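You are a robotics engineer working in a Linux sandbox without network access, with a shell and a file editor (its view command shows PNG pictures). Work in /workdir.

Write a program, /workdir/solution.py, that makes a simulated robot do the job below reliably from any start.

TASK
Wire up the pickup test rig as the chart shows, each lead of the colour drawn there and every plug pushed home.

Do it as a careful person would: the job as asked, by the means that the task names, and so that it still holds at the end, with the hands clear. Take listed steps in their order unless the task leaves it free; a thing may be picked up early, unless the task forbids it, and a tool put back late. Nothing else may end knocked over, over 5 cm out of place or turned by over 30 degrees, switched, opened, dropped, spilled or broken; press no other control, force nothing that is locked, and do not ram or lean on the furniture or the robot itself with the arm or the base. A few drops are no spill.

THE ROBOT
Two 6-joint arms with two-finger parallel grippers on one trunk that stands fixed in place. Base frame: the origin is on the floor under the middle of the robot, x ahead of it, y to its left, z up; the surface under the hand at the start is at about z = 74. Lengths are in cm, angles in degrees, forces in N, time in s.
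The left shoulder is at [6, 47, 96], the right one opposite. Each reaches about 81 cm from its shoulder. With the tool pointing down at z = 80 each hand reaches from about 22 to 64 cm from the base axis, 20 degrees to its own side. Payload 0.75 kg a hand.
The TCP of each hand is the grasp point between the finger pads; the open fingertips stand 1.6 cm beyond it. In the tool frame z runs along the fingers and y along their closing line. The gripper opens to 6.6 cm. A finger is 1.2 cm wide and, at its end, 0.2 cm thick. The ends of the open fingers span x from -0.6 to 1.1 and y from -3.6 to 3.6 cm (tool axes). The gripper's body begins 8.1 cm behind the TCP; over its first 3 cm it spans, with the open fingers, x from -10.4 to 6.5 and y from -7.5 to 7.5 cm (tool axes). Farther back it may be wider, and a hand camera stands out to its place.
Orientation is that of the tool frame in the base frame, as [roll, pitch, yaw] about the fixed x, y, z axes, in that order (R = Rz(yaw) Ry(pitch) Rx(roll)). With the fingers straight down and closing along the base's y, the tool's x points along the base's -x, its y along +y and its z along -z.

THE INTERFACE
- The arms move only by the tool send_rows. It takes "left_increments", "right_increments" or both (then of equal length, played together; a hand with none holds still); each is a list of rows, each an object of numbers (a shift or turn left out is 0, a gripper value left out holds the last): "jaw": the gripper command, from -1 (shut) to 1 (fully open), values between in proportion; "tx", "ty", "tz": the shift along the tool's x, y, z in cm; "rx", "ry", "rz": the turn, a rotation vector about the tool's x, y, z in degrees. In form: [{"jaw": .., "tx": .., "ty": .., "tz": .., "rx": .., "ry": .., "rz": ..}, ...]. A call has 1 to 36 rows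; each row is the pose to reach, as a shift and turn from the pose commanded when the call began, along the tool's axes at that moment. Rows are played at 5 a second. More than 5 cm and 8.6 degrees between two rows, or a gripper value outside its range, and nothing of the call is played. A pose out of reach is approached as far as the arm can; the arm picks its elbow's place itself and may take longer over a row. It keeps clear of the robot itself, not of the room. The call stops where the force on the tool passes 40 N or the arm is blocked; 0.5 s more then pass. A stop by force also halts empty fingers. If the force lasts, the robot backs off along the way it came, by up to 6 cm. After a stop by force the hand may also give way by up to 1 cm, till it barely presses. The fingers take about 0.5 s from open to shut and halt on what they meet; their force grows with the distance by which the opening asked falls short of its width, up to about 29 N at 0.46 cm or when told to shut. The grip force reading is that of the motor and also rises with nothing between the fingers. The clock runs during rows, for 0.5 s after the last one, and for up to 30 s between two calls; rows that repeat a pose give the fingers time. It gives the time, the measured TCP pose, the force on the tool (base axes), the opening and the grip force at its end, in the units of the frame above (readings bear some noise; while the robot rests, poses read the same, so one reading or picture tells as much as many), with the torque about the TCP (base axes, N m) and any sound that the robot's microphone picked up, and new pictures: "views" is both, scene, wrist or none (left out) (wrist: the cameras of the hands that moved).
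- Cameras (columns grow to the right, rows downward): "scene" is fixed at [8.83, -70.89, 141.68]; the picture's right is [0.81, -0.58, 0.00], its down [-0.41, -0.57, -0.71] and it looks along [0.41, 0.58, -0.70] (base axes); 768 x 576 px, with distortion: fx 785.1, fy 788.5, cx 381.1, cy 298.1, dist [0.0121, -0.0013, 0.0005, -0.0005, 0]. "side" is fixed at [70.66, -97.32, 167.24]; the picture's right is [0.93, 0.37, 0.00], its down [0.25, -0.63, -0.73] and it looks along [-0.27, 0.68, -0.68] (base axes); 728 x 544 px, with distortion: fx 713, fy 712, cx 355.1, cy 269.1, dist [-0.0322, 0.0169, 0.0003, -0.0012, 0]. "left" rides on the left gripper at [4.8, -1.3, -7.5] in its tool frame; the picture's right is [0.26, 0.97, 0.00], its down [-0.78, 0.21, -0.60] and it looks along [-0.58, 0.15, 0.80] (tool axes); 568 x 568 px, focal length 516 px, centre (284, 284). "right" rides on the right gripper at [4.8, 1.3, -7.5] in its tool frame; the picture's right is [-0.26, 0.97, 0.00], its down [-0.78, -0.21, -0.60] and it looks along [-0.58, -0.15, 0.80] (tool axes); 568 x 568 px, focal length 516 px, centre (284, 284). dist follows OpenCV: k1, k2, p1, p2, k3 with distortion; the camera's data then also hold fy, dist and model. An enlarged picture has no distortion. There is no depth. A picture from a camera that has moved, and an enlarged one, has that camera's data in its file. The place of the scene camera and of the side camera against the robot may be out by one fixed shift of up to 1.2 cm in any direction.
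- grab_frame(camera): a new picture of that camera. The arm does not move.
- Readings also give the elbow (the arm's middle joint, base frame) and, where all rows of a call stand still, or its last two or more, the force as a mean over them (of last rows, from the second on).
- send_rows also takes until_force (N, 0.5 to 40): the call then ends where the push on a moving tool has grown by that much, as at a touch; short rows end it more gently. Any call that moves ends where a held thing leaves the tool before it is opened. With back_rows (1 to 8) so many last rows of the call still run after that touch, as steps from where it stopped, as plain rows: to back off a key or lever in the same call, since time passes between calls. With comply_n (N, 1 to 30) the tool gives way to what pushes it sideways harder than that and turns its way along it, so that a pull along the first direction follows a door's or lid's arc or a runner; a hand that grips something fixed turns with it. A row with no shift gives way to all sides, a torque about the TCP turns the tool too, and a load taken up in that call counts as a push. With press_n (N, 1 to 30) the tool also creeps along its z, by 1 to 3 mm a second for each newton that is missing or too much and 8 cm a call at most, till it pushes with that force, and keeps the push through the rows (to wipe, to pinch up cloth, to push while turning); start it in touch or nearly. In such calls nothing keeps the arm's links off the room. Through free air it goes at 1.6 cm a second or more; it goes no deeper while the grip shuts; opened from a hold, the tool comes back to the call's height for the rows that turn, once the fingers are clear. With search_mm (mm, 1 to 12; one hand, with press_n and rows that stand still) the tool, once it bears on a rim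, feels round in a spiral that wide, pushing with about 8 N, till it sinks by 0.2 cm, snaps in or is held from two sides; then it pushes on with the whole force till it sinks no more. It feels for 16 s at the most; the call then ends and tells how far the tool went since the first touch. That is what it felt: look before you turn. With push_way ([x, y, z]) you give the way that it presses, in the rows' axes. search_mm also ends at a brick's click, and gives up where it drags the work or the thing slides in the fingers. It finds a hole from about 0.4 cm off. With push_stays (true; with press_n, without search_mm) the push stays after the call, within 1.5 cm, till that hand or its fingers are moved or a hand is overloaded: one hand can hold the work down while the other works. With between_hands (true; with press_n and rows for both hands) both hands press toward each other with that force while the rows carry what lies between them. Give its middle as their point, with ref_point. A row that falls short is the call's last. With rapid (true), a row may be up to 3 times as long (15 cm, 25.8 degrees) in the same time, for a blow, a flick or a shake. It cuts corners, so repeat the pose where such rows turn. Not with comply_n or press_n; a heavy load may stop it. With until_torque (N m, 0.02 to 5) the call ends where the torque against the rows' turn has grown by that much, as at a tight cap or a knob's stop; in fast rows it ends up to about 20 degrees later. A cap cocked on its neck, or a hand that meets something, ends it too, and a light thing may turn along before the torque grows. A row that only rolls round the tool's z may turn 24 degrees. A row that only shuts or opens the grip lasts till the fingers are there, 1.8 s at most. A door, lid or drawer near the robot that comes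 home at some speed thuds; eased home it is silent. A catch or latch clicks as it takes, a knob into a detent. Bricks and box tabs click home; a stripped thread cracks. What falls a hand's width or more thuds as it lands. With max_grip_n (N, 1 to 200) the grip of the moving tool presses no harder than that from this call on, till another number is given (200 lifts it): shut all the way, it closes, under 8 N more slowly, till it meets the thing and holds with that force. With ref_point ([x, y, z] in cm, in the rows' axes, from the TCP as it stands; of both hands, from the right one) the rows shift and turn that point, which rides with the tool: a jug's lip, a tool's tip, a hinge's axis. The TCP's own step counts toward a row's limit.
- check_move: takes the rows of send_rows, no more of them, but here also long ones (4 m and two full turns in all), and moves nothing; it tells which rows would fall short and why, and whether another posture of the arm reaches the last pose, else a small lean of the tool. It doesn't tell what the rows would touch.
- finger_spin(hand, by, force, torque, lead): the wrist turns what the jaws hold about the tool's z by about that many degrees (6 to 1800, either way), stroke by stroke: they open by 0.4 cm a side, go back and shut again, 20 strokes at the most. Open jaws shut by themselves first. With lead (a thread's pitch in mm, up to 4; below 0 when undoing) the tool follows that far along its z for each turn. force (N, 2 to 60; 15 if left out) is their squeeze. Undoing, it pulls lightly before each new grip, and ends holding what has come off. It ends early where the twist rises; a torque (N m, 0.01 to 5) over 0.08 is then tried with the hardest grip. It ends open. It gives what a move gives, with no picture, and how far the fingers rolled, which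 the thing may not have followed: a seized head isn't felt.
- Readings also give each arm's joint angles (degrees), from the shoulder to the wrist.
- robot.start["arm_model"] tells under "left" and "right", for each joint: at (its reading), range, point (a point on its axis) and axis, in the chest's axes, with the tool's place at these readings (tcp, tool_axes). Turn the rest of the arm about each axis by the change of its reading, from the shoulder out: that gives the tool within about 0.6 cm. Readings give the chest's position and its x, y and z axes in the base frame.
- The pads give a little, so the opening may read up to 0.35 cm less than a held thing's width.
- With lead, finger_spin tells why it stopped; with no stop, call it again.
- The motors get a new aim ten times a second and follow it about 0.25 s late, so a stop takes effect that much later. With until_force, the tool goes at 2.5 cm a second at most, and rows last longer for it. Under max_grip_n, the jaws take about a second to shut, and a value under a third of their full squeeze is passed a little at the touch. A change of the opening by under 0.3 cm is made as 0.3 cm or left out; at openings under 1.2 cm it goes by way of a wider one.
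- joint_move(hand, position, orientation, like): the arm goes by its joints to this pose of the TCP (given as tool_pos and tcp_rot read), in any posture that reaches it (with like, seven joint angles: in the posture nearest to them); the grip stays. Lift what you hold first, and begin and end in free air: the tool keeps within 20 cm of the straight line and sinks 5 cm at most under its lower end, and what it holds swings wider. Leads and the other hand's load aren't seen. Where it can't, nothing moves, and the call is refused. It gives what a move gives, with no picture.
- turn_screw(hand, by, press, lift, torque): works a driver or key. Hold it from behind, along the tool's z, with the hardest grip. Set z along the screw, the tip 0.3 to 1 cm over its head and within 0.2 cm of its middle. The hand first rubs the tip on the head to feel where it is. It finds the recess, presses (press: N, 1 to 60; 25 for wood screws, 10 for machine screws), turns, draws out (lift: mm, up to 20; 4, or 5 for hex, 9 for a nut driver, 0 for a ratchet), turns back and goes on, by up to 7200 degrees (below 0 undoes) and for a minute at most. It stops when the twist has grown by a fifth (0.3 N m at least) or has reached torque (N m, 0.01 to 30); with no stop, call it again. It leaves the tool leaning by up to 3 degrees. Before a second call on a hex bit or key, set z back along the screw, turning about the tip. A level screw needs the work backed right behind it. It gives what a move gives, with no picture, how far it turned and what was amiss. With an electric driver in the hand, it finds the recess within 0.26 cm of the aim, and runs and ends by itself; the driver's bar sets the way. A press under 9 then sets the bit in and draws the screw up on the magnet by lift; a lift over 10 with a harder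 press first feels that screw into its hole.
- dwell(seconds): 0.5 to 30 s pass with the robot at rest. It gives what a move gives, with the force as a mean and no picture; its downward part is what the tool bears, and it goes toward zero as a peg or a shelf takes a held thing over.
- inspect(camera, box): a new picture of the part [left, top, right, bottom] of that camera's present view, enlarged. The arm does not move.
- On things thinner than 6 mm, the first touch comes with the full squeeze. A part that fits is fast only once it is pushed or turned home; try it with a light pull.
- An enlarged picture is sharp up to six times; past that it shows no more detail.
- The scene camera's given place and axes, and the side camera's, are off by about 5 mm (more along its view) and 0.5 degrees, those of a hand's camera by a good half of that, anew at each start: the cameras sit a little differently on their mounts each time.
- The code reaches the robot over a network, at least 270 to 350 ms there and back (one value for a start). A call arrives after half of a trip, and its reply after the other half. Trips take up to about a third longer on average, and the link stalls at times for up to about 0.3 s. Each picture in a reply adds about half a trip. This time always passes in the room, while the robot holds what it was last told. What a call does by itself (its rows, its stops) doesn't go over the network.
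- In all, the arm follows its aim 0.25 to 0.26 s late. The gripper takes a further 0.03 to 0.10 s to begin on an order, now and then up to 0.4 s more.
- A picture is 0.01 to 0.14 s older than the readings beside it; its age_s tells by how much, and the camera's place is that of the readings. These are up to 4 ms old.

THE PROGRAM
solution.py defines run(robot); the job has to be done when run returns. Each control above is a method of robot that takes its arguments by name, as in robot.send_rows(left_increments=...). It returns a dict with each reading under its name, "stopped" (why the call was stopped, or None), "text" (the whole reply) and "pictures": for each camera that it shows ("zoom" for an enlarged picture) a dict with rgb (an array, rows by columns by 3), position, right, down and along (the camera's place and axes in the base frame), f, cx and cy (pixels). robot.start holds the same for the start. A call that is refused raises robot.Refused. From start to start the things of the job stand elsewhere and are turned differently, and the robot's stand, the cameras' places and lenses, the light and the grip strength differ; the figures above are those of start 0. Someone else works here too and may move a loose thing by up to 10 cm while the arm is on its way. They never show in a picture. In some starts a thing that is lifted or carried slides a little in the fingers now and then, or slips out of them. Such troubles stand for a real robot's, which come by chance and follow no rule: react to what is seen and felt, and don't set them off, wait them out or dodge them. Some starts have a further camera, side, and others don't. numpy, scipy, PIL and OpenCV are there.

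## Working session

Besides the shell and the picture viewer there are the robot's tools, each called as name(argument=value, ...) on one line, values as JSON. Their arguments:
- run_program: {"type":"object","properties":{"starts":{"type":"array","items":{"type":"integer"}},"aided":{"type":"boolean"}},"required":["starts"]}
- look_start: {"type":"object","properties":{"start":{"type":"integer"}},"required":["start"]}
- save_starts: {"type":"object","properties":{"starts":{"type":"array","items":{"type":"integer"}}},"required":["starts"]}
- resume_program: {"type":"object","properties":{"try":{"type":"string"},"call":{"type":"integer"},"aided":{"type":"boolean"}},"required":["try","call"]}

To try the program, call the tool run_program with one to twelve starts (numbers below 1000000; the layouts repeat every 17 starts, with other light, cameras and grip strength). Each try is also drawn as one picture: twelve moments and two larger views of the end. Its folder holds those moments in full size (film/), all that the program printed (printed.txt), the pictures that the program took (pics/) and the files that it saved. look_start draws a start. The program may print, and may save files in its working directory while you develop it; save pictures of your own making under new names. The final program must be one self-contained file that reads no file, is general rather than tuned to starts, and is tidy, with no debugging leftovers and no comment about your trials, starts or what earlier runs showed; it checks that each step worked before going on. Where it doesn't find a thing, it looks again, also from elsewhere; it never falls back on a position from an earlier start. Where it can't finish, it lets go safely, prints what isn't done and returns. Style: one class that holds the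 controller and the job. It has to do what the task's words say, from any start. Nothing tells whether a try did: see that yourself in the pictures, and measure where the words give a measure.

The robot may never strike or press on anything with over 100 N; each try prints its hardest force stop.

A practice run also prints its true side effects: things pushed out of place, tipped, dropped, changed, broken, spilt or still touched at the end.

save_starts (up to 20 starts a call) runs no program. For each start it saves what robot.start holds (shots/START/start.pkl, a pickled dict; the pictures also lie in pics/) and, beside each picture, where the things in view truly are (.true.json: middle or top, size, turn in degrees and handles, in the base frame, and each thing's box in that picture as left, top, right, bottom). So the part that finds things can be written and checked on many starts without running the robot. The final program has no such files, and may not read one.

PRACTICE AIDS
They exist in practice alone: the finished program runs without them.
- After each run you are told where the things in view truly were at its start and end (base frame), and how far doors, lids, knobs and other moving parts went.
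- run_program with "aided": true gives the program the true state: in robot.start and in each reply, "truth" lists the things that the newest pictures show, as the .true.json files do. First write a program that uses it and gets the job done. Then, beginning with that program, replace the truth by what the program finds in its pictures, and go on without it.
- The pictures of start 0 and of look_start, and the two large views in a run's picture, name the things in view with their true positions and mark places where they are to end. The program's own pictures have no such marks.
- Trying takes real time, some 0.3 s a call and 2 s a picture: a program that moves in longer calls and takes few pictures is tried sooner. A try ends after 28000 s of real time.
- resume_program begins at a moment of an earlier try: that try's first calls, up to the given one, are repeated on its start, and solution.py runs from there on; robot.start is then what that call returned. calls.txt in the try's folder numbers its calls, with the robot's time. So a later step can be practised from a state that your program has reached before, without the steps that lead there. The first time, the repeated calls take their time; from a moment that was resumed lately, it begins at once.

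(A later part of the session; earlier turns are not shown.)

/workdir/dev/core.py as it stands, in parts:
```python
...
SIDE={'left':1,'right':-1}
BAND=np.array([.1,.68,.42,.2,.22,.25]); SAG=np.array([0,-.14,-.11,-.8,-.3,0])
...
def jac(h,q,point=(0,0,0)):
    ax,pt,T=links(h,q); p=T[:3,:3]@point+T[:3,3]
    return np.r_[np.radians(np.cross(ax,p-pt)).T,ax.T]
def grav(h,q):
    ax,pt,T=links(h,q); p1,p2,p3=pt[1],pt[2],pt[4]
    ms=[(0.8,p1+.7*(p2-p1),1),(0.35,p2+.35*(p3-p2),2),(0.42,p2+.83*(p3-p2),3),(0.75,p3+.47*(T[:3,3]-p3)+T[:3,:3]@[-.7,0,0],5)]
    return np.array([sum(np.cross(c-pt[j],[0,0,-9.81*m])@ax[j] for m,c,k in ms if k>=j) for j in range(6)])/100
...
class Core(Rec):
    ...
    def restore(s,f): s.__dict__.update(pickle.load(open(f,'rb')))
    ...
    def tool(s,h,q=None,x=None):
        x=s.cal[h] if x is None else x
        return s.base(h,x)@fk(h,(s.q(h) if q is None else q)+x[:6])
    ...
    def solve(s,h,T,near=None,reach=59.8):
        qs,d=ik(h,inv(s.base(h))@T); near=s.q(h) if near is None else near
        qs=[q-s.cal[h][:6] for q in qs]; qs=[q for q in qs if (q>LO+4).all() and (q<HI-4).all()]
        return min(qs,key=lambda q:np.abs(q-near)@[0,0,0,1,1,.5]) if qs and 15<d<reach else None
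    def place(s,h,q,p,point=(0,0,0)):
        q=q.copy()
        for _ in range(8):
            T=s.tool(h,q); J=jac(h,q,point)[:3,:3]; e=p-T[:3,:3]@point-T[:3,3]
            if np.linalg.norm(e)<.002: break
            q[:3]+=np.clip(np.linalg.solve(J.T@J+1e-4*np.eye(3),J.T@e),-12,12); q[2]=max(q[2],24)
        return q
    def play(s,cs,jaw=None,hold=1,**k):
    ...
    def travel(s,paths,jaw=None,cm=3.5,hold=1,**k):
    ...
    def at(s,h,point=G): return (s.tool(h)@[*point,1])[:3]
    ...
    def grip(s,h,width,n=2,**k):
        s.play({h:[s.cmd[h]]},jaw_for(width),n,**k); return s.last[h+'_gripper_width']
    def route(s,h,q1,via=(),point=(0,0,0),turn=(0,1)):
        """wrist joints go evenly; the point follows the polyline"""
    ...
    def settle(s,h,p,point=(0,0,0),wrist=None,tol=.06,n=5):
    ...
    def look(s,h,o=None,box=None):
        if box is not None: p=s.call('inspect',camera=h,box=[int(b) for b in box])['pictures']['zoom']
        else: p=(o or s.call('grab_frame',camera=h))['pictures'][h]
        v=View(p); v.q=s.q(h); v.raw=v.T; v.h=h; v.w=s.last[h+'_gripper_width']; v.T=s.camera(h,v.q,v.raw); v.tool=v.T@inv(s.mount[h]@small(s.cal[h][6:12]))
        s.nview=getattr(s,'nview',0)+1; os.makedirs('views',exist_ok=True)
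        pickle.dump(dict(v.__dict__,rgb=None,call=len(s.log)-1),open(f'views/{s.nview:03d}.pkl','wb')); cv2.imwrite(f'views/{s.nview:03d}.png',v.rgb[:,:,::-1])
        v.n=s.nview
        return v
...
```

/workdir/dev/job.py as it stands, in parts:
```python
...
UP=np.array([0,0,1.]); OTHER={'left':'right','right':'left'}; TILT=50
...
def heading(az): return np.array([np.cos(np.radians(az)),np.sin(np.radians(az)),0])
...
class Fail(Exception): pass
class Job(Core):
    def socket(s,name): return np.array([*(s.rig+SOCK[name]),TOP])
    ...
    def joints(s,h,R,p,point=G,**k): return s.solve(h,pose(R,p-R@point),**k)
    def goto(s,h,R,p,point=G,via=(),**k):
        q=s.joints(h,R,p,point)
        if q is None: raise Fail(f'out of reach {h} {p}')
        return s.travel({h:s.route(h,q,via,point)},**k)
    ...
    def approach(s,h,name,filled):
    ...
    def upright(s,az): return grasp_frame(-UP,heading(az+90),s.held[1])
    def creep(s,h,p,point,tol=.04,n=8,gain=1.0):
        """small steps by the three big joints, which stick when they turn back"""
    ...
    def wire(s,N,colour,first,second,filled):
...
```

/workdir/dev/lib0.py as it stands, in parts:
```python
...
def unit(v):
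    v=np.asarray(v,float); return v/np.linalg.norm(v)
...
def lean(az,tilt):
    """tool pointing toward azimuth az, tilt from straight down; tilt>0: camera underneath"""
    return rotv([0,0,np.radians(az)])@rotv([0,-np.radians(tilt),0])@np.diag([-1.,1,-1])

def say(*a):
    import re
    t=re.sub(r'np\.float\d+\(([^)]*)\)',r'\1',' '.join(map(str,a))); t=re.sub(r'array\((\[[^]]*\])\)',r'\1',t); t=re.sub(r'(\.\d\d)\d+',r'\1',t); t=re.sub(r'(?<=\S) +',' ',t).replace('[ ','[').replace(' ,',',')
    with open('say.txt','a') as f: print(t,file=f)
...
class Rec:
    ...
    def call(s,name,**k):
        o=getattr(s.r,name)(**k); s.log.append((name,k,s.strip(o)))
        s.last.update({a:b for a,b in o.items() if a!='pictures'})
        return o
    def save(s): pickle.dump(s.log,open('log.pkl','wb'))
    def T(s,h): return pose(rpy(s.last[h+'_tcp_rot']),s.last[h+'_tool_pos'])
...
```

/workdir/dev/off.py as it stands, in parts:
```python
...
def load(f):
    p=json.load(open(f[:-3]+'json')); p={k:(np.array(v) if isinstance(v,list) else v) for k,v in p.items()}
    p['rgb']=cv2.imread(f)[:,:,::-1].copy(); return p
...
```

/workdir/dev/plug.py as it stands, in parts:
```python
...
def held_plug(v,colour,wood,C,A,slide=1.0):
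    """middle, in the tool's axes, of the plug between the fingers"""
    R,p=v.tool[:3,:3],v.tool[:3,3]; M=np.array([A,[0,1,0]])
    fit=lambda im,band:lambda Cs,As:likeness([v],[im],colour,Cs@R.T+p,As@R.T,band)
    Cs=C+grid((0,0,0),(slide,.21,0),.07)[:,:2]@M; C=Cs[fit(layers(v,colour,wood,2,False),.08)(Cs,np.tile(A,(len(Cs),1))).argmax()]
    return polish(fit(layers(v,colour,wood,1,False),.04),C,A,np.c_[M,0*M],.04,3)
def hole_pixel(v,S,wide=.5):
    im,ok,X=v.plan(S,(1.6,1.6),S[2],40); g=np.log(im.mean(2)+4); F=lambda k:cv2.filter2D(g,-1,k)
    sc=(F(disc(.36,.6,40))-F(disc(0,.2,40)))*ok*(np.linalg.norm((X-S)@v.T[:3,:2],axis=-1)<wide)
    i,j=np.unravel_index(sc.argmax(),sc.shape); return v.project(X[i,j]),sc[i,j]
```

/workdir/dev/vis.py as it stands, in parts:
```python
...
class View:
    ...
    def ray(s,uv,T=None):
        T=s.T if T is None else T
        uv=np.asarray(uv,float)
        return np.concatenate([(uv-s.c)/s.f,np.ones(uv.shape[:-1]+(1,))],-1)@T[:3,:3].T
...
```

```bash
cd /workdir/dev && cat job.py e9.py e11.py e12.py build.py off.py; cat ../log.sh; cat sh.py
```

```text
from core import *
UP=np.array([0,0,1.]); OTHER={'left':'right','right':'left'}; TILT=50
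AXIS=np.array([np.sin(np.radians(TILT)),0,np.cos(np.radians(TILT))]); G_TABLE=np.array([.05,0,1.15]); G_CORD=np.array([0,0,.2])
NEUTRAL=np.array([0,0,0,0,60,0])
def heading(az): return np.array([np.cos(np.radians(az)),np.sin(np.radians(az)),0])
def azimuth(d): return np.degrees(np.arctan2(d[1],d[0]))
def grasp_frame(A,y,axis=AXIS):
    """tool orientation that has the plug's axis A along `axis` and closes along y"""
    y=unit(y-A*(y@A)); return np.c_[A,y,np.cross(A,y)]@np.c_[axis,[0,1,0],np.cross(axis,[0,1,0])].T
class Fail(Exception): pass
class Job(Core):
    def socket(s,name): return np.array([*(s.rig+SOCK[name]),TOP])
    def survey(s,h,dxs=(-13,0,13)):
        vs=[]
        for dx in dxs:
            aim=np.array([s.rig[0]+dx,s.rig[1]+SIDE[h]*27,TABLE])
            for tilt in (-25,-15,-5,5,15):
                q=s.solve(h,s.aimed(h,aim,34,0,tilt),near=NEUTRAL,reach=58.5)
                if q is not None: break
            vs.append(s.look(h,s.travel({h:s.line(h,q)},jaw=1,hold=2,views='wrist')))
        if h not in s.wood: s.wood[h]=wood_colour(np.array([v.rgb for v in vs]))
        return vs
    def joints(s,h,R,p,point=G,**k): return s.solve(h,pose(R,p-R@point),**k)
    def goto(s,h,R,p,point=G,via=(),**k):
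        q=s.joints(h,R,p,point)
        if q is None: raise Fail(f'out of reach {h} {p}')
        return s.travel({h:s.route(h,q,via,point)},**k)
    def pick_frame(s,h,C,A):
        for roll in (0,8,-8,15,-15):
            R=grasp_frame(A,rotv(A*np.radians(roll))@np.cross(A,UP))
            if all(s.joints(h,R,C+UP*z,G_TABLE,reach=59.3) is not None for z in (0,6)): return R,abs(roll)
        return None,99
    def pick(s,h,colour,C,A):
        for k,lift in enumerate((6,2.5)):
            R,_=s.pick_frame(h,C,A); q=s.joints(h,R,C+UP*lift,G_TABLE,near=None if k else NEUTRAL)
            s.travel({h:s.route(h,q,[] if k else [C+UP*16],G_TABLE,(0,1 if k else .7))},jaw=jaw_for(3.0)); s.settle(h,C+UP*lift,G_TABLE,q[3:],.2,1); v=s.look(h)
            P=find_plugs([v],colour,s.wood[h],grid(C,(2,2,0),.2),FLAT,flat_moves); say('  pick view',v.n,[(p[0]-C,round(p[2],2)) for p in P[:2]])
            C,A,_=P[0]
        aim=C-A*.15
        s.settle(h,aim+UP*1,G_TABLE,None,.1,2); s.settle(h,aim-UP*.2,G_TABLE,None,.15,1); s.show(h,'down')
        T=inv(s.tool(h)); s.held=((T@[*C,1])[:3]*[1,0,1],unit(T[:3,:3]@A*[1,0,1])); w=s.grip(h,0); s.show(h,'closed'); say('  held',s.held)
        s.travel({h:s.route(h,s.place(h,s.q(h),C+UP*8,G),[],G)},cm=2.5)
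    def hanging(s,h,colour,guess,az,half=(5,5,6),back=8):
        vs=[]
        for side in (-2.5,2.5):
            vs.append(s.look(h,s.move(h,guess-back*heading(az)+side*heading(az+90),az,TILT,jaw=1,hold=3,views='wrist')))
        P=find_plugs(vs,colour,s.wood[h],grid(guess,half,.3),[-UP],free_moves,.3)
        say('  hanging',[v.n for v in vs],[(p[0]-guess,p[1],round(p[2],2)) for p in P[:2]])
        if not P: raise Fail('no hanging plug')
        return P[0][:2]
    def hand_cord(s,N,colour):
        F=OTHER[N]; sg=SIDE[N]; H=np.array([s.rig[0]-7,3*sg,0]); p=s.at(N); p[2]=0
        s.move(N,H+UP*120,-70*sg,TILT,via=[p+UP*100,[min(p[0],s.rig[0]+6),p[1],116]]); s.show(N,'up'); s.look(N)
        B,A=s.hanging(F,colour,H+UP*96,70*sg); p=B-A*4+UP*3.4
        s.goto(F,lean(70*sg,70),p-heading(70*sg)*4,G_CORD,jaw=1)
        s.goto(F,lean(70*sg,70),p,G_CORD,cm=2); s.settle(F,p,G_CORD,None,.2,1)
        s.grip(F,0); s.show(F,'cord'); s.look(F); s.dangle=B-s.at(F,G_CORD); s.shot(H+UP*108,20)
    def approach(s,h,name,filled):
        S=s.socket(name); best=(-99,None)
        for az in azimuth(S-SH[h])+np.arange(-60,61,5):
            qs=[s.posture(h,S+UP*z,az,TILT,near=NEUTRAL,reach=59.6) for z in (1.3,8)]
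            if any(q is None for q in qs): continue
            room=2
            for other in filled:
                d=s.socket(other)-S; back,across=-d@heading(az),abs(d@heading(az+90))
                if -2<back<16: room=min(room,across-min(2.2+.25*back,4.4))
            score=10*room+min(min(abs(q[4]) for q in qs),30)/3-abs(az+55*SIDE[h])/20
            if score>best[0]: best=(score,az,room,qs[0])
        say('  approach',name,best); return best[1]
    def upright(s,az): return grasp_frame(-UP,heading(az+90),s.held[1])
    def creep(s,h,p,point,tol=.04,n=8,gain=1.0):
        """small steps by the three big joints, which stick when they turn back"""
        slack=np.zeros(3); log=[]
        for k in range(n):
            q=s.q(h); e=p-s.at(h,point); log.append(e)
            if np.linalg.norm(e)<tol: break
            J=jac(h,q,point)[:3,:3]; dq=np.linalg.solve(J.T@J+2e-3*np.eye(3),J.T@e); c=s.cmd[h].copy()
            want=np.abs(dq)*np.linalg.norm(J,axis=0)>tol*.55; back=want&(np.sign(dq)!=s.way[h][:3])
            c[:3]+=want*(gain*dq+np.sign(dq)*(back*1.4*BAND[:3]+slack*~back)); s.way[h][:3][want]=np.sign(dq)[want]
            dc=c-s.cmd[h]; s.play({h:[c]},hold=1); moved=s.q(h)-q
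            slack=.25*BAND[:3]*(want&(moved[:3]*np.sign(dq)<.015)); say('    creep e',e,'dq',dq,'dc',dc[:3],'moved',moved)
        return p-s.at(h,point)
    def insert(s,h,name,colour,az):
        S=s.socket(name); C,A=s.held; pin=1.0 if colour=='red' else 1.4; tip=C+A*(1.3+pin); R=s.upright(az); back=-heading(azimuth(S-SH[h]))
        q=s.joints(h,R,S+UP*1.3+back*.6,tip); s.travel({h:s.route(h,q,[S+UP*3+back*1.5],tip)},cm=2); s.settle(h,S+UP*1.2+back*.5,tip,q[3:],.25,2); v=s.look(h); s.shot(S+UP*6,14)
        C,A,sc=held_plug(v,colour,s.wood[h],C,A); say('  in hand',v.n,C-s.held[0],sc); s.held=C,A; tip=C+A*(1.3+pin)
        uv,sc=hole_pixel(v,S); o,d=v.T[:3,3],unit(v.ray(uv)); S1=o+d*((S-o)@d); say('  hole',S1-S,sc); S=S1
        for attempt in range(3):
            s.creep(h,S+UP*.5+back*.15,tip,.2,2); e=s.creep(h,S+UP*.2,tip); s.look(h)
            for z in (-.1,-.4):
                e=s.creep(h,S+UP*z,tip,n=1); say('  probe',z,e,s.last[h+'_contact_force'])
                if e[2]<-.15: break
            s.look(h); P=s.at(h,tip)
            if P[2]<S[2]-.22: break
            S=o+d*(P[2]-o[2])/d[2]; say('  contact; hole now',S-S1); s.settle(h,S+UP*.8+back*.4,tip,None,.3,1)
        else: raise Fail('no entry')
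        q=s.q(h); rest=s.cmd[h]-q; seat=s.place(h,q,P*[1,1,0]+UP*(S[2]-pin),tip); give=(jac(h,seat,tip)[:3].T@-UP)*np.degrees(1)/100/STIFF; say('  give per N',give*10)
        c0=s.cmd[h].copy()
        for f in (0,6,12,18,24):
            c=seat+rest+give*f; o=s.play({h:[(s.cmd[h]+c)/2,c]},hold=1); say('  push',f,s.at(h,tip)-S,s.last[h+'_contact_force'],s.q(h)-seat)
            if 'snap' in o['text'] or o['cut']: break
        s.look(h)
        if 'snap' not in o['text']: raise Fail('no snap')
        s.way[h][:3]=0; s.travel({h:[s.q(h)+1e-9]}) if 0 else s.play({h:[s.q(h)+SAG*grav(h,q)]}); s.show(h,'eased'); s.look(h)
        s.grip(h,2.2); s.travel({h:s.route(h,s.place(h,s.q(h),s.at(h)-heading(az)*3.5+UP*4,G),[],G)},cm=2); s.look(h)
    def wire(s,N,colour,first,second,filled):
        F=OTHER[N]; sg=SIDE[N]
        vs=s.survey(N); P=find_plugs(vs,colour,s.wood[N],grid([s.rig[0],s.rig[1]+31*sg,74.6],(24,12,0),.3),FLAT,flat_moves,.45); say(colour,[(p[0],round(p[2],2)) for p in P])
        C,A,_=min(P,key=lambda p:s.pick_frame(N,*p[:2])[1]-20*p[2]); s.pick(N,colour,C,A)
        s.hand_cord(N,colour); s.memo=dict(held=s.held,dangle=s.dangle); s.dump(f'cord_{first}.pkl')
        az=s.approach(N,first,filled); S=s.socket(first); aF=70*sg; RF=lean(aF,70); away=heading(-105*sg)
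        s.goto(F,RF,s.at(F,G_CORD)-heading(aF)*9+UP*9,G_CORD,via=[s.at(F,G_CORD)-heading(aF)*9])
        s.travel({N:s.route(N,s.joints(N,s.upright(az),S+UP*7),[S+UP*22],G),F:s.route(F,s.joints(F,RF,S+away*9+UP*18,G_CORD),[S+away*9+UP*26],G_CORD)})
        s.insert(N,first,colour,az); filled.append(first)
        s.move(N,S+UP*13-heading(az)*10,az,TILT)
        p=S+np.array([-7,0,19.5]); s.goto(F,RF,p,G_CORD); aN=-70*sg
        B,A=s.hanging(N,colour,p+s.dangle,aN,(3.5,3.5,3)); s.shot(S+UP*10,16); s.dump(f'take_{second}.pkl')
        R=grasp_frame(A,heading(aN+90)); aim=B-A*.2
        s.goto(N,R,aim-heading(aN)*3,jaw=jaw_for(3.4)); v=s.look(N)
        P=find_plugs([v],colour,s.wood[N],grid(B,(1,1,1),.2),[A],free_moves,.3); say('  again',v.n,[(p[0]-B,p[1]-A,round(p[2],2)) for p in P[:1]])
        s.goto(N,R,aim,cm=1.5); s.settle(N,aim,G,None,.1,2); s.look(N)
        T=inv(s.tool(N)); s.held=((T@[*B,1])[:3]*[1,0,1],unit(T[:3,:3]@A*[1,0,1])); s.grip(N,0); s.show(N,'took'); say('  held',s.held); s.look(N); s.shot(S+UP*10,16)
        s.grip(F,3); s.goto(F,RF,s.at(F,G_CORD)-heading(aF)*14+UP*4,G_CORD,via=[s.at(F,G_CORD)-heading(aF)*6])
        az=s.approach(N,second,filled); S=s.socket(second)
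        s.goto(N,s.upright(az),S+UP*7,via=[S+UP*12]); s.insert(N,second,colour,az); filled.append(second)
        s.move(N,S+UP*25-heading(az)*10,az,TILT,via=[S+UP*12-heading(az)*10]); s.shot(S+UP*5,16); s.dump(f'done_{second}.pkl')
def run(robot):
    s=Job(robot); s.setup()
    for h in SH: s.calibrate(h); s.survey(h); s.park(h)
    s.dump('state.pkl'); s.save()
def run(robot):
    s=Job(robot); s.restore('/workdir/runs/010_start0/state.pkl'); filled=[]
    try:
        s.wire('left','yellow','pM','sM',filled)
        s.wire('left','blue','sN','pN',filled)
    except Fail as e: say('FAIL',e)
    s.save()
def run(robot):
    s=Job(robot); s.restore('/workdir/runs/010_start0/state.pkl'); h='left'; tip=G+2.7*AXIS
    for name,az in (('pM',-75),('sN',-35),('aP',-85),('bat',-20)):
        S=s.socket(name)+UP*3; s.move(h,S+UP*10,az,50,via=[S+UP*20],jaw=-1); s.move(h,S+UP*5,az,50)
        q=s.place(h,s.q(h),S,tip); q1=s.place(h,q,S+UP*1.2,tip); way=np.sign(q-q1)[:3]; way[0]=1
        off=s.cmd[h]-s.q(h); off[:3]=(SAG*grav(h,q))[:3]+s.bias[h][:3]+way*BAND[:3]
        q2=q1.copy(); q2[:3]-=way*[.9,2.4,2.2]; say(name,q,q-q1,(s.tool(h,q2)@[*tip,1])[:3]-S)
        for k in range(8):
            c=lambda f,a,b:a+(b-a)*f+off
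            rows=[c(0,q1,q1),c(1,q1,q2),c(1,q1,q2),c(.35,q2,q1),c(.7,q2,q1),c(1,q2,q1),c(.33,q1,q),c(.66,q1,q),c(1,q1,q)]
            s.play({h:rows},hold=1); e=S-s.at(h,tip); say('  ',k,e,s.q(h)-q)
            if k>=3: off[:3]+=.8*np.linalg.solve(jac(h,q,tip)[:3,:3],e)
        s.way[h][:3]=way
import sys,re
out=''
for f in sys.argv[1:]:
    out+=re.sub(r'(?m)^from (lib0|vis|ik|off|kin|core|plug|job) import \*\n','',open(f).read())+'\n'
open('/workdir/solution.py','w').write(out)
import json,sys,glob
sys.path.insert(0,'/workdir')
from mont import mont
from lib0 import *
from scipy.optimize import least_squares
np.set_printoptions(precision=3,suppress=True,linewidth=170)
def load(f):
    p=json.load(open(f[:-3]+'json')); p={k:(np.array(v) if isinstance(v,list) else v) for k,v in p.items()}
    p['rgb']=cv2.imread(f)[:,:,::-1].copy(); return p
def camR(p): return np.array([p['right'],p['down'],p['along']]).T
def proj(p,X):
    d=(np.asarray(X,float)-p['position'])@camR(p)
    return d[...,:2]/d[...,2:]*p['f']+[p['cx'],p['cy']]
def ray(p,uv):
    uv=np.asarray(uv,float); d=np.concatenate([(uv-[p['cx'],p['cy']])/p['f'],np.ones(uv.shape[:-1]+(1,))],-1)
    return d@camR(p).T
def hit(p,uv,z):
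    d=ray(p,uv); return p['position']+d*((z-p['position'][2])/d[...,2:])
def tri(ps,uvs):
    A=np.zeros((3,3)); b=np.zeros(3)
    for p,uv in zip(ps,uvs):
        d=unit(ray(p,uv)); M=np.eye(3)-np.outer(d,d); A+=M; b+=M@p['position']
    return np.linalg.solve(A,b)
def loadv(run,n):
    import vis
    v=vis.View.__new__(vis.View); v.__dict__.update(pickle.load(open(f'{run}/views/{n:03d}.pkl','rb'))); v.rgb=cv2.imread(f'{run}/views/{n:03d}.png')[:,:,::-1].copy(); return v
def savei(f,im): cv2.imwrite(f,np.clip(im,0,255).astype(np.uint8)[:,:,::-1])
#!/bin/bash
d=$(ls -d /workdir/runs/$1* | head -1); cut -c1-${3:-220} $d/say.txt | sed -n "${2:-1,\$}p"; tail -4 $d/printed.txtcat: sh.py: No such file or directory
```

```bash
cd /workdir; ls; cat sh.py; cat mont.py; ls runs; python3 -c "
import pickle
print(pickle.load(open('dev/rigs.pkl','rb')))"
```

```text
dev
log.sh
mont.py
pics
runs
sh.py
shots
solution.py
start0
view
import sys,glob
from mont import mont
run=sys.argv[1]; run=glob.glob('runs/'+run+'*')[0] if not '/' in run else run
kind=sys.argv[2]; cols=int(sys.argv[3]); sc=float(sys.argv[4])
fs=sorted(glob.glob(f'{run}/{kind}/*.png'))
if len(sys.argv)>5:
    ns=[]
    for a in sys.argv[5].split(','):
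        ns+=list(range(int(a.split('-')[0]),int(a.split('-')[-1])+1))
    fs=[f'{run}/{kind}/{n:03d}.png' for n in ns]
mont(fs,cols,'view/a.png',sc,[f[-7:-4] for f in fs])
import sys, cv2, numpy as np
def mont(files, cols, out, scale=1.0, labels=None):
    ims=[cv2.imread(f) if isinstance(f,str) else f for f in files]
    ims=[cv2.resize(i,None,fx=scale,fy=scale,interpolation=cv2.INTER_AREA if scale<1 else cv2.INTER_CUBIC) for i in ims]
    h=max(i.shape[0] for i in ims); w=max(i.shape[1] for i in ims)
    rows=(len(ims)+cols-1)//cols
    M=np.zeros((rows*h,cols*w,3),np.uint8)
    for k,i in enumerate(ims):
        r,c=divmod(k,cols); M[r*h:r*h+i.shape[0],c*w:c*w+i.shape[1]]=i
        if labels: cv2.putText(M,str(labels[k]),(c*w+5,r*h+20),0,0.6,(0,255,255),2)
    cv2.imwrite(out,M)
002_start0
003_start0
003_start1
003_start12
003_start16
003_start5
003_start7
004_start0
004_start4
005_start0
006_start0
006_start16
006_start7
007_start0
008_start0
009_start0
010_start0
010_start7
011_start0
012_start0
013_start0
014_start0
015_start0
{0: array([40.86682651, -6.19386006]), 1: array([41.29507125, -1.07894335]), 2: array([51.39919955, -0.46906501]), 3: array([46.2031259 , 12.98320914]), 4: array([41.61983518,  3.9004923 ]), 5: array([51.53465954, -1.4782336 ]), 6: array([46.04902622,  8.71690169]), 7: array([50.97700204,  8.88265573]), 8: array([41.2590685 , -2.23030748]), 9: array([50.49249705, -1.4213558 ]), 10: array([45.85751981,  3.58133512]), 11: array([50.68668652, -1.52357835]), 12: array([50.95414521,  8.95712619]), 13: array([46.12176252,  4.26016314]), 14: array([40.78224798, -1.31981006]), 15: array([50.82266145,  7.99480707]), 16: array([45.97916442,  2.48487184])}
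```

View /workdir/start0/pics/000_side.png

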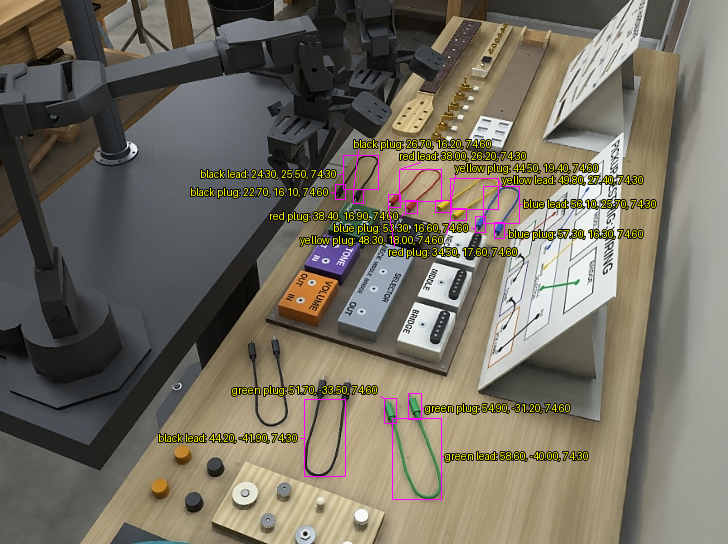

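```bash
cd /workdir/runs; for d in 003_* 006_* 010_* 013_* 015_*; do echo $d $(stat -c %y $d/calls.txt | cut -c12-19) $(ls -tr --time-style=+%H:%M:%S -l $d/pics | sed -n '2p;$p' | awk '{print $6}') $(tail -1 $d/calls.txt | cut -c1-60); done; ls 013_start0; cat 013_start0/say.txt | cut -c1-200 | head -60
```

```text
003_start0 00:00:00 00:00:00 00:00:00 6 10.2 s inspect
003_start1 00:00:00 00:00:00 00:00:00 6 10.5 s inspect
003_start12 00:00:00 00:00:00 00:00:00 6 10.2 s inspect
003_start16 00:00:00 00:00:00 00:00:00 6 9.6 s inspect
003_start5 00:00:00 00:00:00 00:00:00 6 9.9 s inspect
003_start7 00:00:00 00:00:00 00:00:00 6 7.3 s inspect
006_start0 00:00:00 00:00:00 00:00:00 25 89.4 s send_rows
006_start16 00:00:00 00:00:00 00:00:00 25 86.8 s send_rows
006_start7 00:00:00 00:00:00 00:00:00 23 77.9 s send_rows
010_start0 00:00:00 00:00:00 00:00:00 25 90.0 s send_rows
010_start7 00:00:00 00:00:00 00:00:00 23 77.9 s send_rows
013_start0 00:00:00 00:00:00 00:00:00 93 204.5 s send_rows
015_start0 00:00:00 65 205.9 s send_rows
calls.txt
cord_pM.pkl
film
film.png
log.pkl
pics
printed.txt
say.txt
shots
solution.py
views
yellow [([44.08, 19.91, 74.6 ], 0.66), ([47.78, 18.44, 74.6 ], 0.64)]
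  settle [0.23, 0.18]
  pick view 4 [([0.57, 0.57, 0. ], 0.44), ([0.89, 1.86, 0. ], 0.34)]
  settle [0.43, 0.19]
  pick view 5 [([-0.62, -0.66, 0. ], 0.62)]
  settle [1.65, 0.06]
  settle [1.23, 0.1]
11 down t 116.5 [45.59, 20.28, 76.21] [177.8, -43.9, -128.2] F [-8.2, 3.1, 4.8] w 2.96 0.1 q [18.5, 53.7, 0.0, 74.1, 41.1, 76.9, 50.6] None
12 closed t 118.3 [45.63, 20.27, 76.18] [177.8, -44.1, -128.1] F [-8.2, 1.9, 4.1] w 1.09 29.0 q [18.5, 53.8, 0.0, 74.0, 41.2, 76.9, 50.6] None
  held ([0.23, -0., 1.07], [0.76, -0., 0.65])
14 up t 125.9 [33.96, 3.97, 121.04] [-174.8, 50.5, 114.1] F [-3.3, 4.4, -4.0] w 1.09 29.4 q [50.5, 3.5, 0.0, 70.8, 19.9, 58.8, -20.8] None
  hanging [7, 8] [([3.51, -4.35, 2.27], [0.01, 0.08, -1. ], 0.68)]
  settle [0.1]
20 cord t 143.2 [37.64, -2.11, 105.5] [-174.7, 69.9, -104.7] F [-4.0, -4.0, 0.4] w 0.23 29.2 q [47.4, 7.6, 0.0, 107.2, 98.6, 21.0, -109.2] None
dump cord_pM.pkl after call 23
  approach pM (29.01, -74.73, 2, [41.23, 60.06, 54.54, 55.88, 32.15, -70.02])
  settle [0.12]
  in hand 10 [0.02 -0.02 0.01] 0.59
  hole [-0.07 -0.03 -0. ] 1.27
    creep e [0.13 -0.4 -0.7 ] dq [0.18 1.57 -1.68] dc [0.18 1.57 -1.68] moved [0.03 1.54 -1.47 0.8 -0.17 -0.79]
    creep e [0.02 -0.18 -0.32] dq [0.1 0.68 -0.7 ] dc [0.1 0.68 -0.7 ] moved [0.11 0.67 -0.76 0.08 -0.06 -0.01]
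    creep e [-0.03 0.03 -0.07] dq [-0.01 0.01 0.08] dc [0. 0. 0.67] moved [0.02 0.02 -0.04 -0.1 -0.17 -0.01]
    creep e [-0.09 0.04 -0.07] dq [0.02 -0.08 0.23] dc [0.02 -1.03 0.34] moved [0.01 -0.01 0.26 0.11 0.01 0. ]
    creep e [0.02 -0.02 0.09] dq [-0. -0.07 -0.01] dc [0. -0.24 0. ] moved [0.01 -0. 0.03 0.01 -0.03 0.03]
    creep e [0.03 -0.01 0.1 ] dq [-0.01 -0.07 -0.02] dc [0. -0.24 0. ] moved [-0. -0.05 0.07 -0.31 0.21 0.4 ]
    creep e [0.12 -0.08 0.16] dq [-0.02 0.05 -0.31] dc [0. 1. -0.9] moved [0.01 -0.01 -0.03 0.51 -0.09 -0.53]
    creep e [0.1 0.02 0.05] dq [-0.07 0.02 -0.11] dc [-0.21 0.19 -0.11] moved [-0.02 0.03 -0.07 0.32 -0. -0.56]
    creep e [0.06 0.07 -0.01] dq [-0.08 -0.01 0.04] dc [-0.08 0. 0.62] moved [0.01 -0. -0.02 -0.71 -0.11 0.78]
    creep e [-0. -0.03 -0.24] dq [0.02 0.33 -0.24] dc [0. 0.33 -0.82] moved [-0.05 0.02 -0.38 0.4 0.31 -0.5 ]
  probe -0.1 [-0.05 0.12 -0.51] [-5.5, 4.3, 1.9]
  contact; hole now [-0.29 0.6 0.41]
  settle [1.43, 0.72]
    creep e [0.25 -0.42 0.38] dq [0.13 0.37 -1.17] dc [0.27 1.32 -1.75] moved [-0. -0.02 -1.38 -0.62 0.36 0.85]
    creep e [-0.14 -0.05 -0.51] dq [0.11 0.53 -0.18] dc [0.13 0.7 -0.18] moved [0.2 0.22 -0.03 -0.05 -0.39 -0.27]
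    creep e [0.01 -0.05 -0.6 ] dq [0.03 0.82 -0.54] dc [0.03 0.82 -0.54] moved [-0.01 0.67 -0.07 0.69 -0.04 -0.67]
    creep e [0.13 -0.06 0.06] dq [-0.03 0.15 -0.34] dc [-0.17 0.15 -0.34] moved [0. 0.2 -0.51 -0.11 0.09 0.17]
    creep e [0.02 0.06 -0.04] dq [-0.05 -0.01 0.06] dc [-0.07 0. 0.65] moved [-0.06 0.15 -0.07 -0.7 0.45 0.59]
    creep e [0.12 -0.11 0.24] dq [0.01 -0.01 -0.32] dc [0. 0. -0.91] moved [-0.04 0.07 -0.08 0.31 -0.09 -0.19]
    creep e [0.05 -0.08 0.21] dq [0.02 -0.1 -0.13] dc [0.16 -1.05 -0.13] moved [-0.01 -0.01 -0.42 0.38 -0.02 -0.42]
    creep e [-0.12 0.12 -0.15] dq [-0.01 -0.11 0.39] dc [0. -0.28 0.98] moved [-0.02 -0.03 0.24 -0. -0.08 0.02]
    creep e [-0.09 0.02 -0.03] dq [0.03 -0.11 0.22] dc [0.03 -0.11 0.22] moved [-0. -0.05 0.08 0.01 0.02 -0.01]
    creep e [-0.06 0.01 -0.03] dq [0.03 -0.05 0.12] dc [0.06 -0.05 0.12] moved [0. -0. 0.19 -0. -0.04 0.11]
    creep e [-0. -0.06 -0.2 ] dq [0.04 0.32 -0.27] dc [0.04 1.27 -0.85] moved [0.11 -0.02 -0.2 -0.18 -0.2 0.3 ]
  probe -0.1 [-0.05 0.08 -0.36] [-6.5, 6.0, 2.6]
  contact; hole now [-0.49 0.99 0.67]
  settle [1.22, 0.16]
    creep e [0.1 -0.15 -0.44] dq [0.04 0.84 -0.8 ] dc [0. 1.8 -1.39] moved [-0.01 -0.02 -0. 0.41 -0.12 -0.58]
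    creep e [0.04 -0.09 -0.53] dq [0.04 0.82 -0.63] dc [0. 0.99 -0.73] moved [0.01 0.79 -0.61 0.42 -0.2 -0.27]
    creep e [0.03 -0.07 -0.4 ] dq [0.03 0.62 -0.48] dc [0.17 0.62 -0.48] moved [0. 0.53 -0.86 -1.03 0.22 1.07]
    creep e [-0.12 -0.04 -0.21] dq [0.09 0.18 0. ] dc [0.12 0.18 0. ] moved [-0. 0.33 -0.01 0.12 -0.04 -0.26]
    creep e [-0.07 -0.08 0.15] dq [0.09 -0.16 0.06] dc [0.12 -1.11 0.65] moved [0.1 -0.01 -0.1 0.29 0.03 -0.21]
    creep e [0. 0.08 0.02] dq [-0.05 -0.13 0.19] dc [-0.19 -0.3 0.3 ] moved [-0. 0.04 0.07 0.09 -0.02 -0.23]
    creep e [0.02 0.06 0.1 ] dq [-0.05 -0.18 0.16] dc [-0.07 -0.35 0.16] moved [0. -0.04 0.06 -0.19 0.12 0.33]
    creep e [0.08 0.02 0.13] dq [-0.06 -0.1 -0.02] dc [-0.08 -0.1 0. ] moved [-0.05 -0.05 -0. -0.21 0.21 0.27]
    creep e [0.1 -0.04 0.13] dq [-0.03 0.02 -0.21] dc [-0.03 0. -0.8 ] moved [-0.01 -0.03 -0.13 -0.09 -0.03 0.31]
    creep e [0.03 -0.02 -0.28] dq [-0.01 0.41 -0.3 ] dc [0. 1.36 -0.3 ] moved [0.01 -0.03 -0.25 -0.02 -0.21 -0.31]
  probe -0.1 [-0.15 0.08 -0.52] [-5.2, 3.8, 1.3]
  contact; hole now [-0.79 1.61 1.09]
  settle [1.47, 0.17]
FAIL no entryls: cannot access '015_start0/pics': No such file or directory
```

```bash
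cd /workdir/dev && python3 - <<'EOF'
s=open('job.py').read()
i=s.index('    def creep('); j=s.index('    def wire(')
new='''    def stroke(s,h,p,tip,depth,trim):
        """up, and down again through p, so that the three big joints all slide"""
        q=s.place(h,s.q(h),p,tip); q1=s.place(h,q,p+UP*1.2,tip); q3=s.place(h,q,p-UP*depth,tip); way=np.sign(q-q1); way[0]=1; way[3:]=0
        off=s.cmd[h]-s.q(h); off[:3]=(SAG*grav(h,q)+s.bias[h]+way*BAND)[:3]+trim
        if hasattr(s,'wristoff'): off[3:]=s.wristoff[0]-q[3:]
        q2=q1-way*[.9,2.4,2.2,0,0,0]; mix=lambda a,b,fs:[a+(b-a)*f+off for f in fs]
        s.play({h:mix(q1,q2,(0,1,1))+mix(q2,q1,(.35,.7,1))+mix(q1,q,(.33,.66,1))+(mix(q,q3,(.33,.66,1)) if depth else [])},hold=1); s.way[h][:3]=way[:3]
        return s.at(h,tip)
    def press(s,h,force,search):
        way=s.tool(h)[:3,:3].T@-UP
        o=s.call('send_rows',**{h+'_increments':[{}]*3},press_n=force,search_mm=search,push_way=[float(x) for x in way])
        say('   PRESS',o['time'],o['stopped'],[l for l in o['text'].split('\\n') if not l.startswith(('left','right','time','chest','stops so'))])
        s.cmd[h]=s.q(h); s.way[h][:]=0
        return 'snap' in o['text']
    def insert(s,h,name,colour,az,miss=(0,0,0)):
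        S=s.socket(name); C,A=s.held; pin=1.0 if colour=='red' else 1.4; tip=C+A*(1.3+pin); R=s.upright(az)
        for attempt in range(3):
            q=s.joints(h,R,S+UP*1.3,tip); s.travel({h:s.route(h,q,[S+UP*3],tip)},cm=2); s.settle(h,S+UP*1.3,tip,q[3:],.3,2); v=s.look(h)
            C,A,sc=held_plug(v,colour,s.wood[h],C,A); say('  in hand',v.n,C-s.held[0],sc); s.held=C,A; tip=C+A*(1.3+pin)
            uv,sc=hole_pixel(v,S); o,d=v.T[:3,3],unit(v.ray(uv)); S1=o+d*((S-o)@d); say('  hole',S1-S,sc); S1=S1+miss
            trim=np.zeros(3)
            for k in range(3):
                e=S1+UP*.4-s.stroke(h,S1+UP*.4,tip,0,trim); say('  stroke',e)
                if np.hypot(*e[:2])<.12: break
                trim+=.6*np.linalg.solve(jac(h,s.q(h),tip)[:3,:3],e*[1,1,.5])
            q=s.q(h); dq=s.place(h,q,S1-UP*.9,tip)-q; s.play({h:[s.cmd[h]+dq*f for f in (.25,.5,.75,1)]},hold=1)
            say('  touch',s.at(h,tip)-S1,s.last[h+'_contact_force']); s.look(h)
            ok=s.press(h,15,4); say('  after',s.at(h,tip)-S1,s.last[h+'_contact_force']); s.look(h)
            if ok: return
        raise Fail('no snap')
    def let_go(s,h,az):
        s.grip(h,2.2); s.travel({h:s.route(h,s.place(h,s.q(h),s.at(h)-heading(az)*3.5+UP*4,G),[],G)},cm=2); s.look(h)
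    def carry(s,N,name,az):
        F=OTHER[N]; sg=SIDE[N]; S=s.socket(name); RF=lean(70*sg,70); away=heading(-105*sg)
        s.travel({N:s.route(N,s.joints(N,s.upright(az),S+UP*7),[S+UP*22],G),F:s.route(F,s.joints(F,RF,S+away*9+UP*18,G_CORD),[S+away*9+UP*26],G_CORD)})
'''
open('job.py','w').write(s[:i]+new+s[j:])
EOF
cat > e13.py <<'EOF'
def run(robot):
    s=Job(robot); s.restore('/workdir/runs/013_start0/cord_pM.pkl'); s.held=s.memo['held']; s.dangle=s.memo['dangle']; N,F='left','right'
    aF=70; RF=lean(aF,70)
    s.goto(F,RF,s.at(F,G_CORD)-heading(aF)*9+UP*9,G_CORD,via=[s.at(F,G_CORD)-heading(aF)*9])
    try:
        for name in ('pM','sM','sN','pN','tO','aI'):
            az=s.approach(N,name,[]); s.carry(N,name,az); s.insert(N,name,'yellow',az); S=s.socket(name)
            s.travel({N:s.route(N,s.place(N,s.q(N),s.at(N)+UP*7,G),[],G)},cm=.7); say('  pulled',s.at(N)-S); s.look(N)
    except Fail as e: say('FAIL',e)
    s.save()
EOF
python3 build.py lib0.py ik.py vis.py plug.py core.py job.py e13.py
```

```text
(no output)
```

resume_program(try="013_start0", call=48)

```text
start 0: the program ran to its end; ended at 281 s after 52 calls; force stops 3, the hardest at 40 N; side effects: tr middle lead is still touched; picture: runs/016_start0/film.png
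truly, at the start (base frame, cm): blue lead middle [56.1, 25.7, 74.3]; blue plug middle [57.3, 16.3, 74.6], turned 131.0 degrees; blue plug middle [53.3, 16.6, 74.6], turned 42.0 degrees; yellow lead middle [49.8, 27.4, 74.3]; yellow plug middle [48.3, 18.0, 74.6], turned 95.0 degrees; yellow plug middle [44.5, 19.4, 74.6], turned 102.0 degrees; red lead middle [38.0, 26.2, 74.3]; red plug middle [38.4, 16.9, 74.6], turned 130.0 degrees; red plug middle [34.5, 17.6, 74.6], turned 126.0 degrees; black lead middle [24.3, 25.5, 74.3]; black plug middle [26.7, 16.2, 74.6], turned 141.0 degrees; black plug middle [22.7, 16.1, 74.6], turned 122.0 degrees; green lead middle [58.6, -40.0, 74.3]; green plug middle [54.9, -31.2, 74.6], turned 82.0 degrees; green plug middle [51.7, -33.5, 74.6], turned 170.0 degrees; black lead middle [44.2, -41.9, 74.3]
truly, at the end (base frame, cm): blue lead middle [56.1, 25.7, 74.3]; blue plug middle [57.3, 16.3, 74.6], turned 131.0 degrees; blue plug middle [53.3, 16.6, 74.6], turned 46.0 degrees; yellow lead middle [52.9, -10.3, 91.4]; yellow plug middle [49.2, -15.6, 88.6], turned 134.0 degrees; yellow plug middle [51.7, -6.5, 79.4], turned 121.0 degrees; red lead middle [38.0, 26.2, 74.3]; red plug middle [38.4, 16.9, 74.6], turned 130.0 degrees; red plug middle [34.5, 17.6, 74.6], turned 126.0 degrees; black lead middle [24.3, 25.5, 74.3]; black plug middle [26.7, 16.2, 74.6], turned 141.0 degrees; black plug middle [22.7, 16.1, 74.6], turned 122.0 degrees; green lead middle [58.6, -40.0, 74.3]; green plug middle [54.9, -31.2, 74.6], turned 82.0 degrees; green plug middle [51.7, -33.5, 74.6], turned 170.0 degrees; black lead middle [44.2, -41.9, 74.3]
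```

```bash
/workdir/log.sh 016
```

```text
  approach pM (29.01, -74.73, 2, [41.23, 60.06, 54.54, 55.88, 32.15, -70.02])
  settle [0.32, 0.18]
  in hand 1 [0.02 -0.02 0.01] 0.61
  hole [-0.09 -0.04 -0.01] 1.18
  stroke [-0.06 -0.04 0.04]
  touch [0.16 0.03 -0.28] [-9.5, 10.1, 6.9]
   PRESS 166.8 stopped in row 3 (left hand): it sank and bears again, or is held from two sides; the commanded pose is now the measured one ['the left tool went since the first touch: [0.01, 0.04, -0.92]', 'stopped in ro
  after [0.21 -0.1 -1.15] [-3.3, 2.4, 4.1]
  settle [1.57, 0.11]
  in hand 4 [0.02 0. 0.01] 0.60
  hole [-0.07 -0.03 -0. ] 1.20
  stroke [-0.06 0.09 -0.31]
  touch [0.15 -0.08 -0.4 ] [-5.9, 4.9, 2.6]
   PRESS 188.8 stopped in row 3 (left hand): it sank and bears again, or is held from two sides; the commanded pose is now the measured one ['the left tool went since the first touch: [-0.13, 0.24, -1.08]', 'heard: snap'
  after [0.1 0.08 -1.62] [-1.6, 1.4, 1.9]
   TEXT ['stopped in row 8 (left hand): the force on the tool passed its limit at 40 N (the readings are from after the stop); the commanded pose is now the measured one']
  pulled [-0.06 0.28 1.37]
  approach sM (28.63, -27.64, 2, [64.86, 50.43, 74.42, -65.69, 31.38, 93.24])
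   TEXT ['stopped in row 3 (left hand): the force on the tool passed its limit at 40 N (the readings are from after the stop); the commanded pose is now the measured one']
  settle [1.35, 0.31, 0.34]
  in hand 8 [-0.75 -0.14 -0.63] 0.0
  hole [-0.03 -0.12 0.02] 1.27
  stroke [-0.2 0.06 -0.63]
  stroke [-0.12 0.08 -0.42]
  stroke [0.04 -0.03 -0.22]
  touch [0.05 -0.07 -0.84] [-2.3, 7.1, 1.9]
   PRESS 229.5 None ['the left tool went since the first touch: [-0.03, 0.1, 0.01]']
  after [0.08 -0.03 -1.18] [17.0, -30.4, -6.3]
  settle [1.07, 0.26]
  in hand 11 [-0.75 -0.14 -0.63] 0.0
  hole [-0.05 -0.11 -0.02] 0.87
  stroke [0.1 -0.14 0.16]
  stroke [-0.15 -0.15 0.04]
  stroke [0.21 -0.13 0.13]
  touch [0.08 -0.23 -0.25] [-5.1, 10.5, 8.0]
   PRESS 262.9 None ['the left tool went since the first touch: [-0.03, 0.09, 0.01]']
  after [0.02 -0.16 -0.17] [17.1, -30.9, -6.4]
  settle [0.5, 0.44, 0.38]
  in hand 14 [-0.75 -0.14 -0.63] 0.0
  hole [-0.05 -0.12 -0.02] 0.73
  stroke [0.15 -0.04 -0.57]
  stroke [-0.1 0.05 -0.58]
  touch [0.16 -0.25 0.96] [-15.6, 23.8, 27.9]
   PRESS 280.2 stopped in row 3 (left hand): the force on the tool passed its limit at 40 N (the readings are from after the stop); the commanded pose is now the measured one ['the left tool went since the first touch: [
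  after [0.04 -0.17 1.02] [0.5, -3.4, -0.5]
FAIL no snap
```

```bash
cd /workdir; python3 sh.py 016 views 4 0.6 1-8; grep -n "PRESS" runs/016_start0/say.txt | head -2 | cut -c200-
```

```text
-0.92]', 'stopped in row 3 (left hand): it sank and bears again, or is held from two sides; the commanded pose is now the measured one']
, -1.08]', 'heard: snap', 'stopped in row 3 (left hand): it sank and bears again, or is held from two sides; the commanded pose is now the measured one']
```

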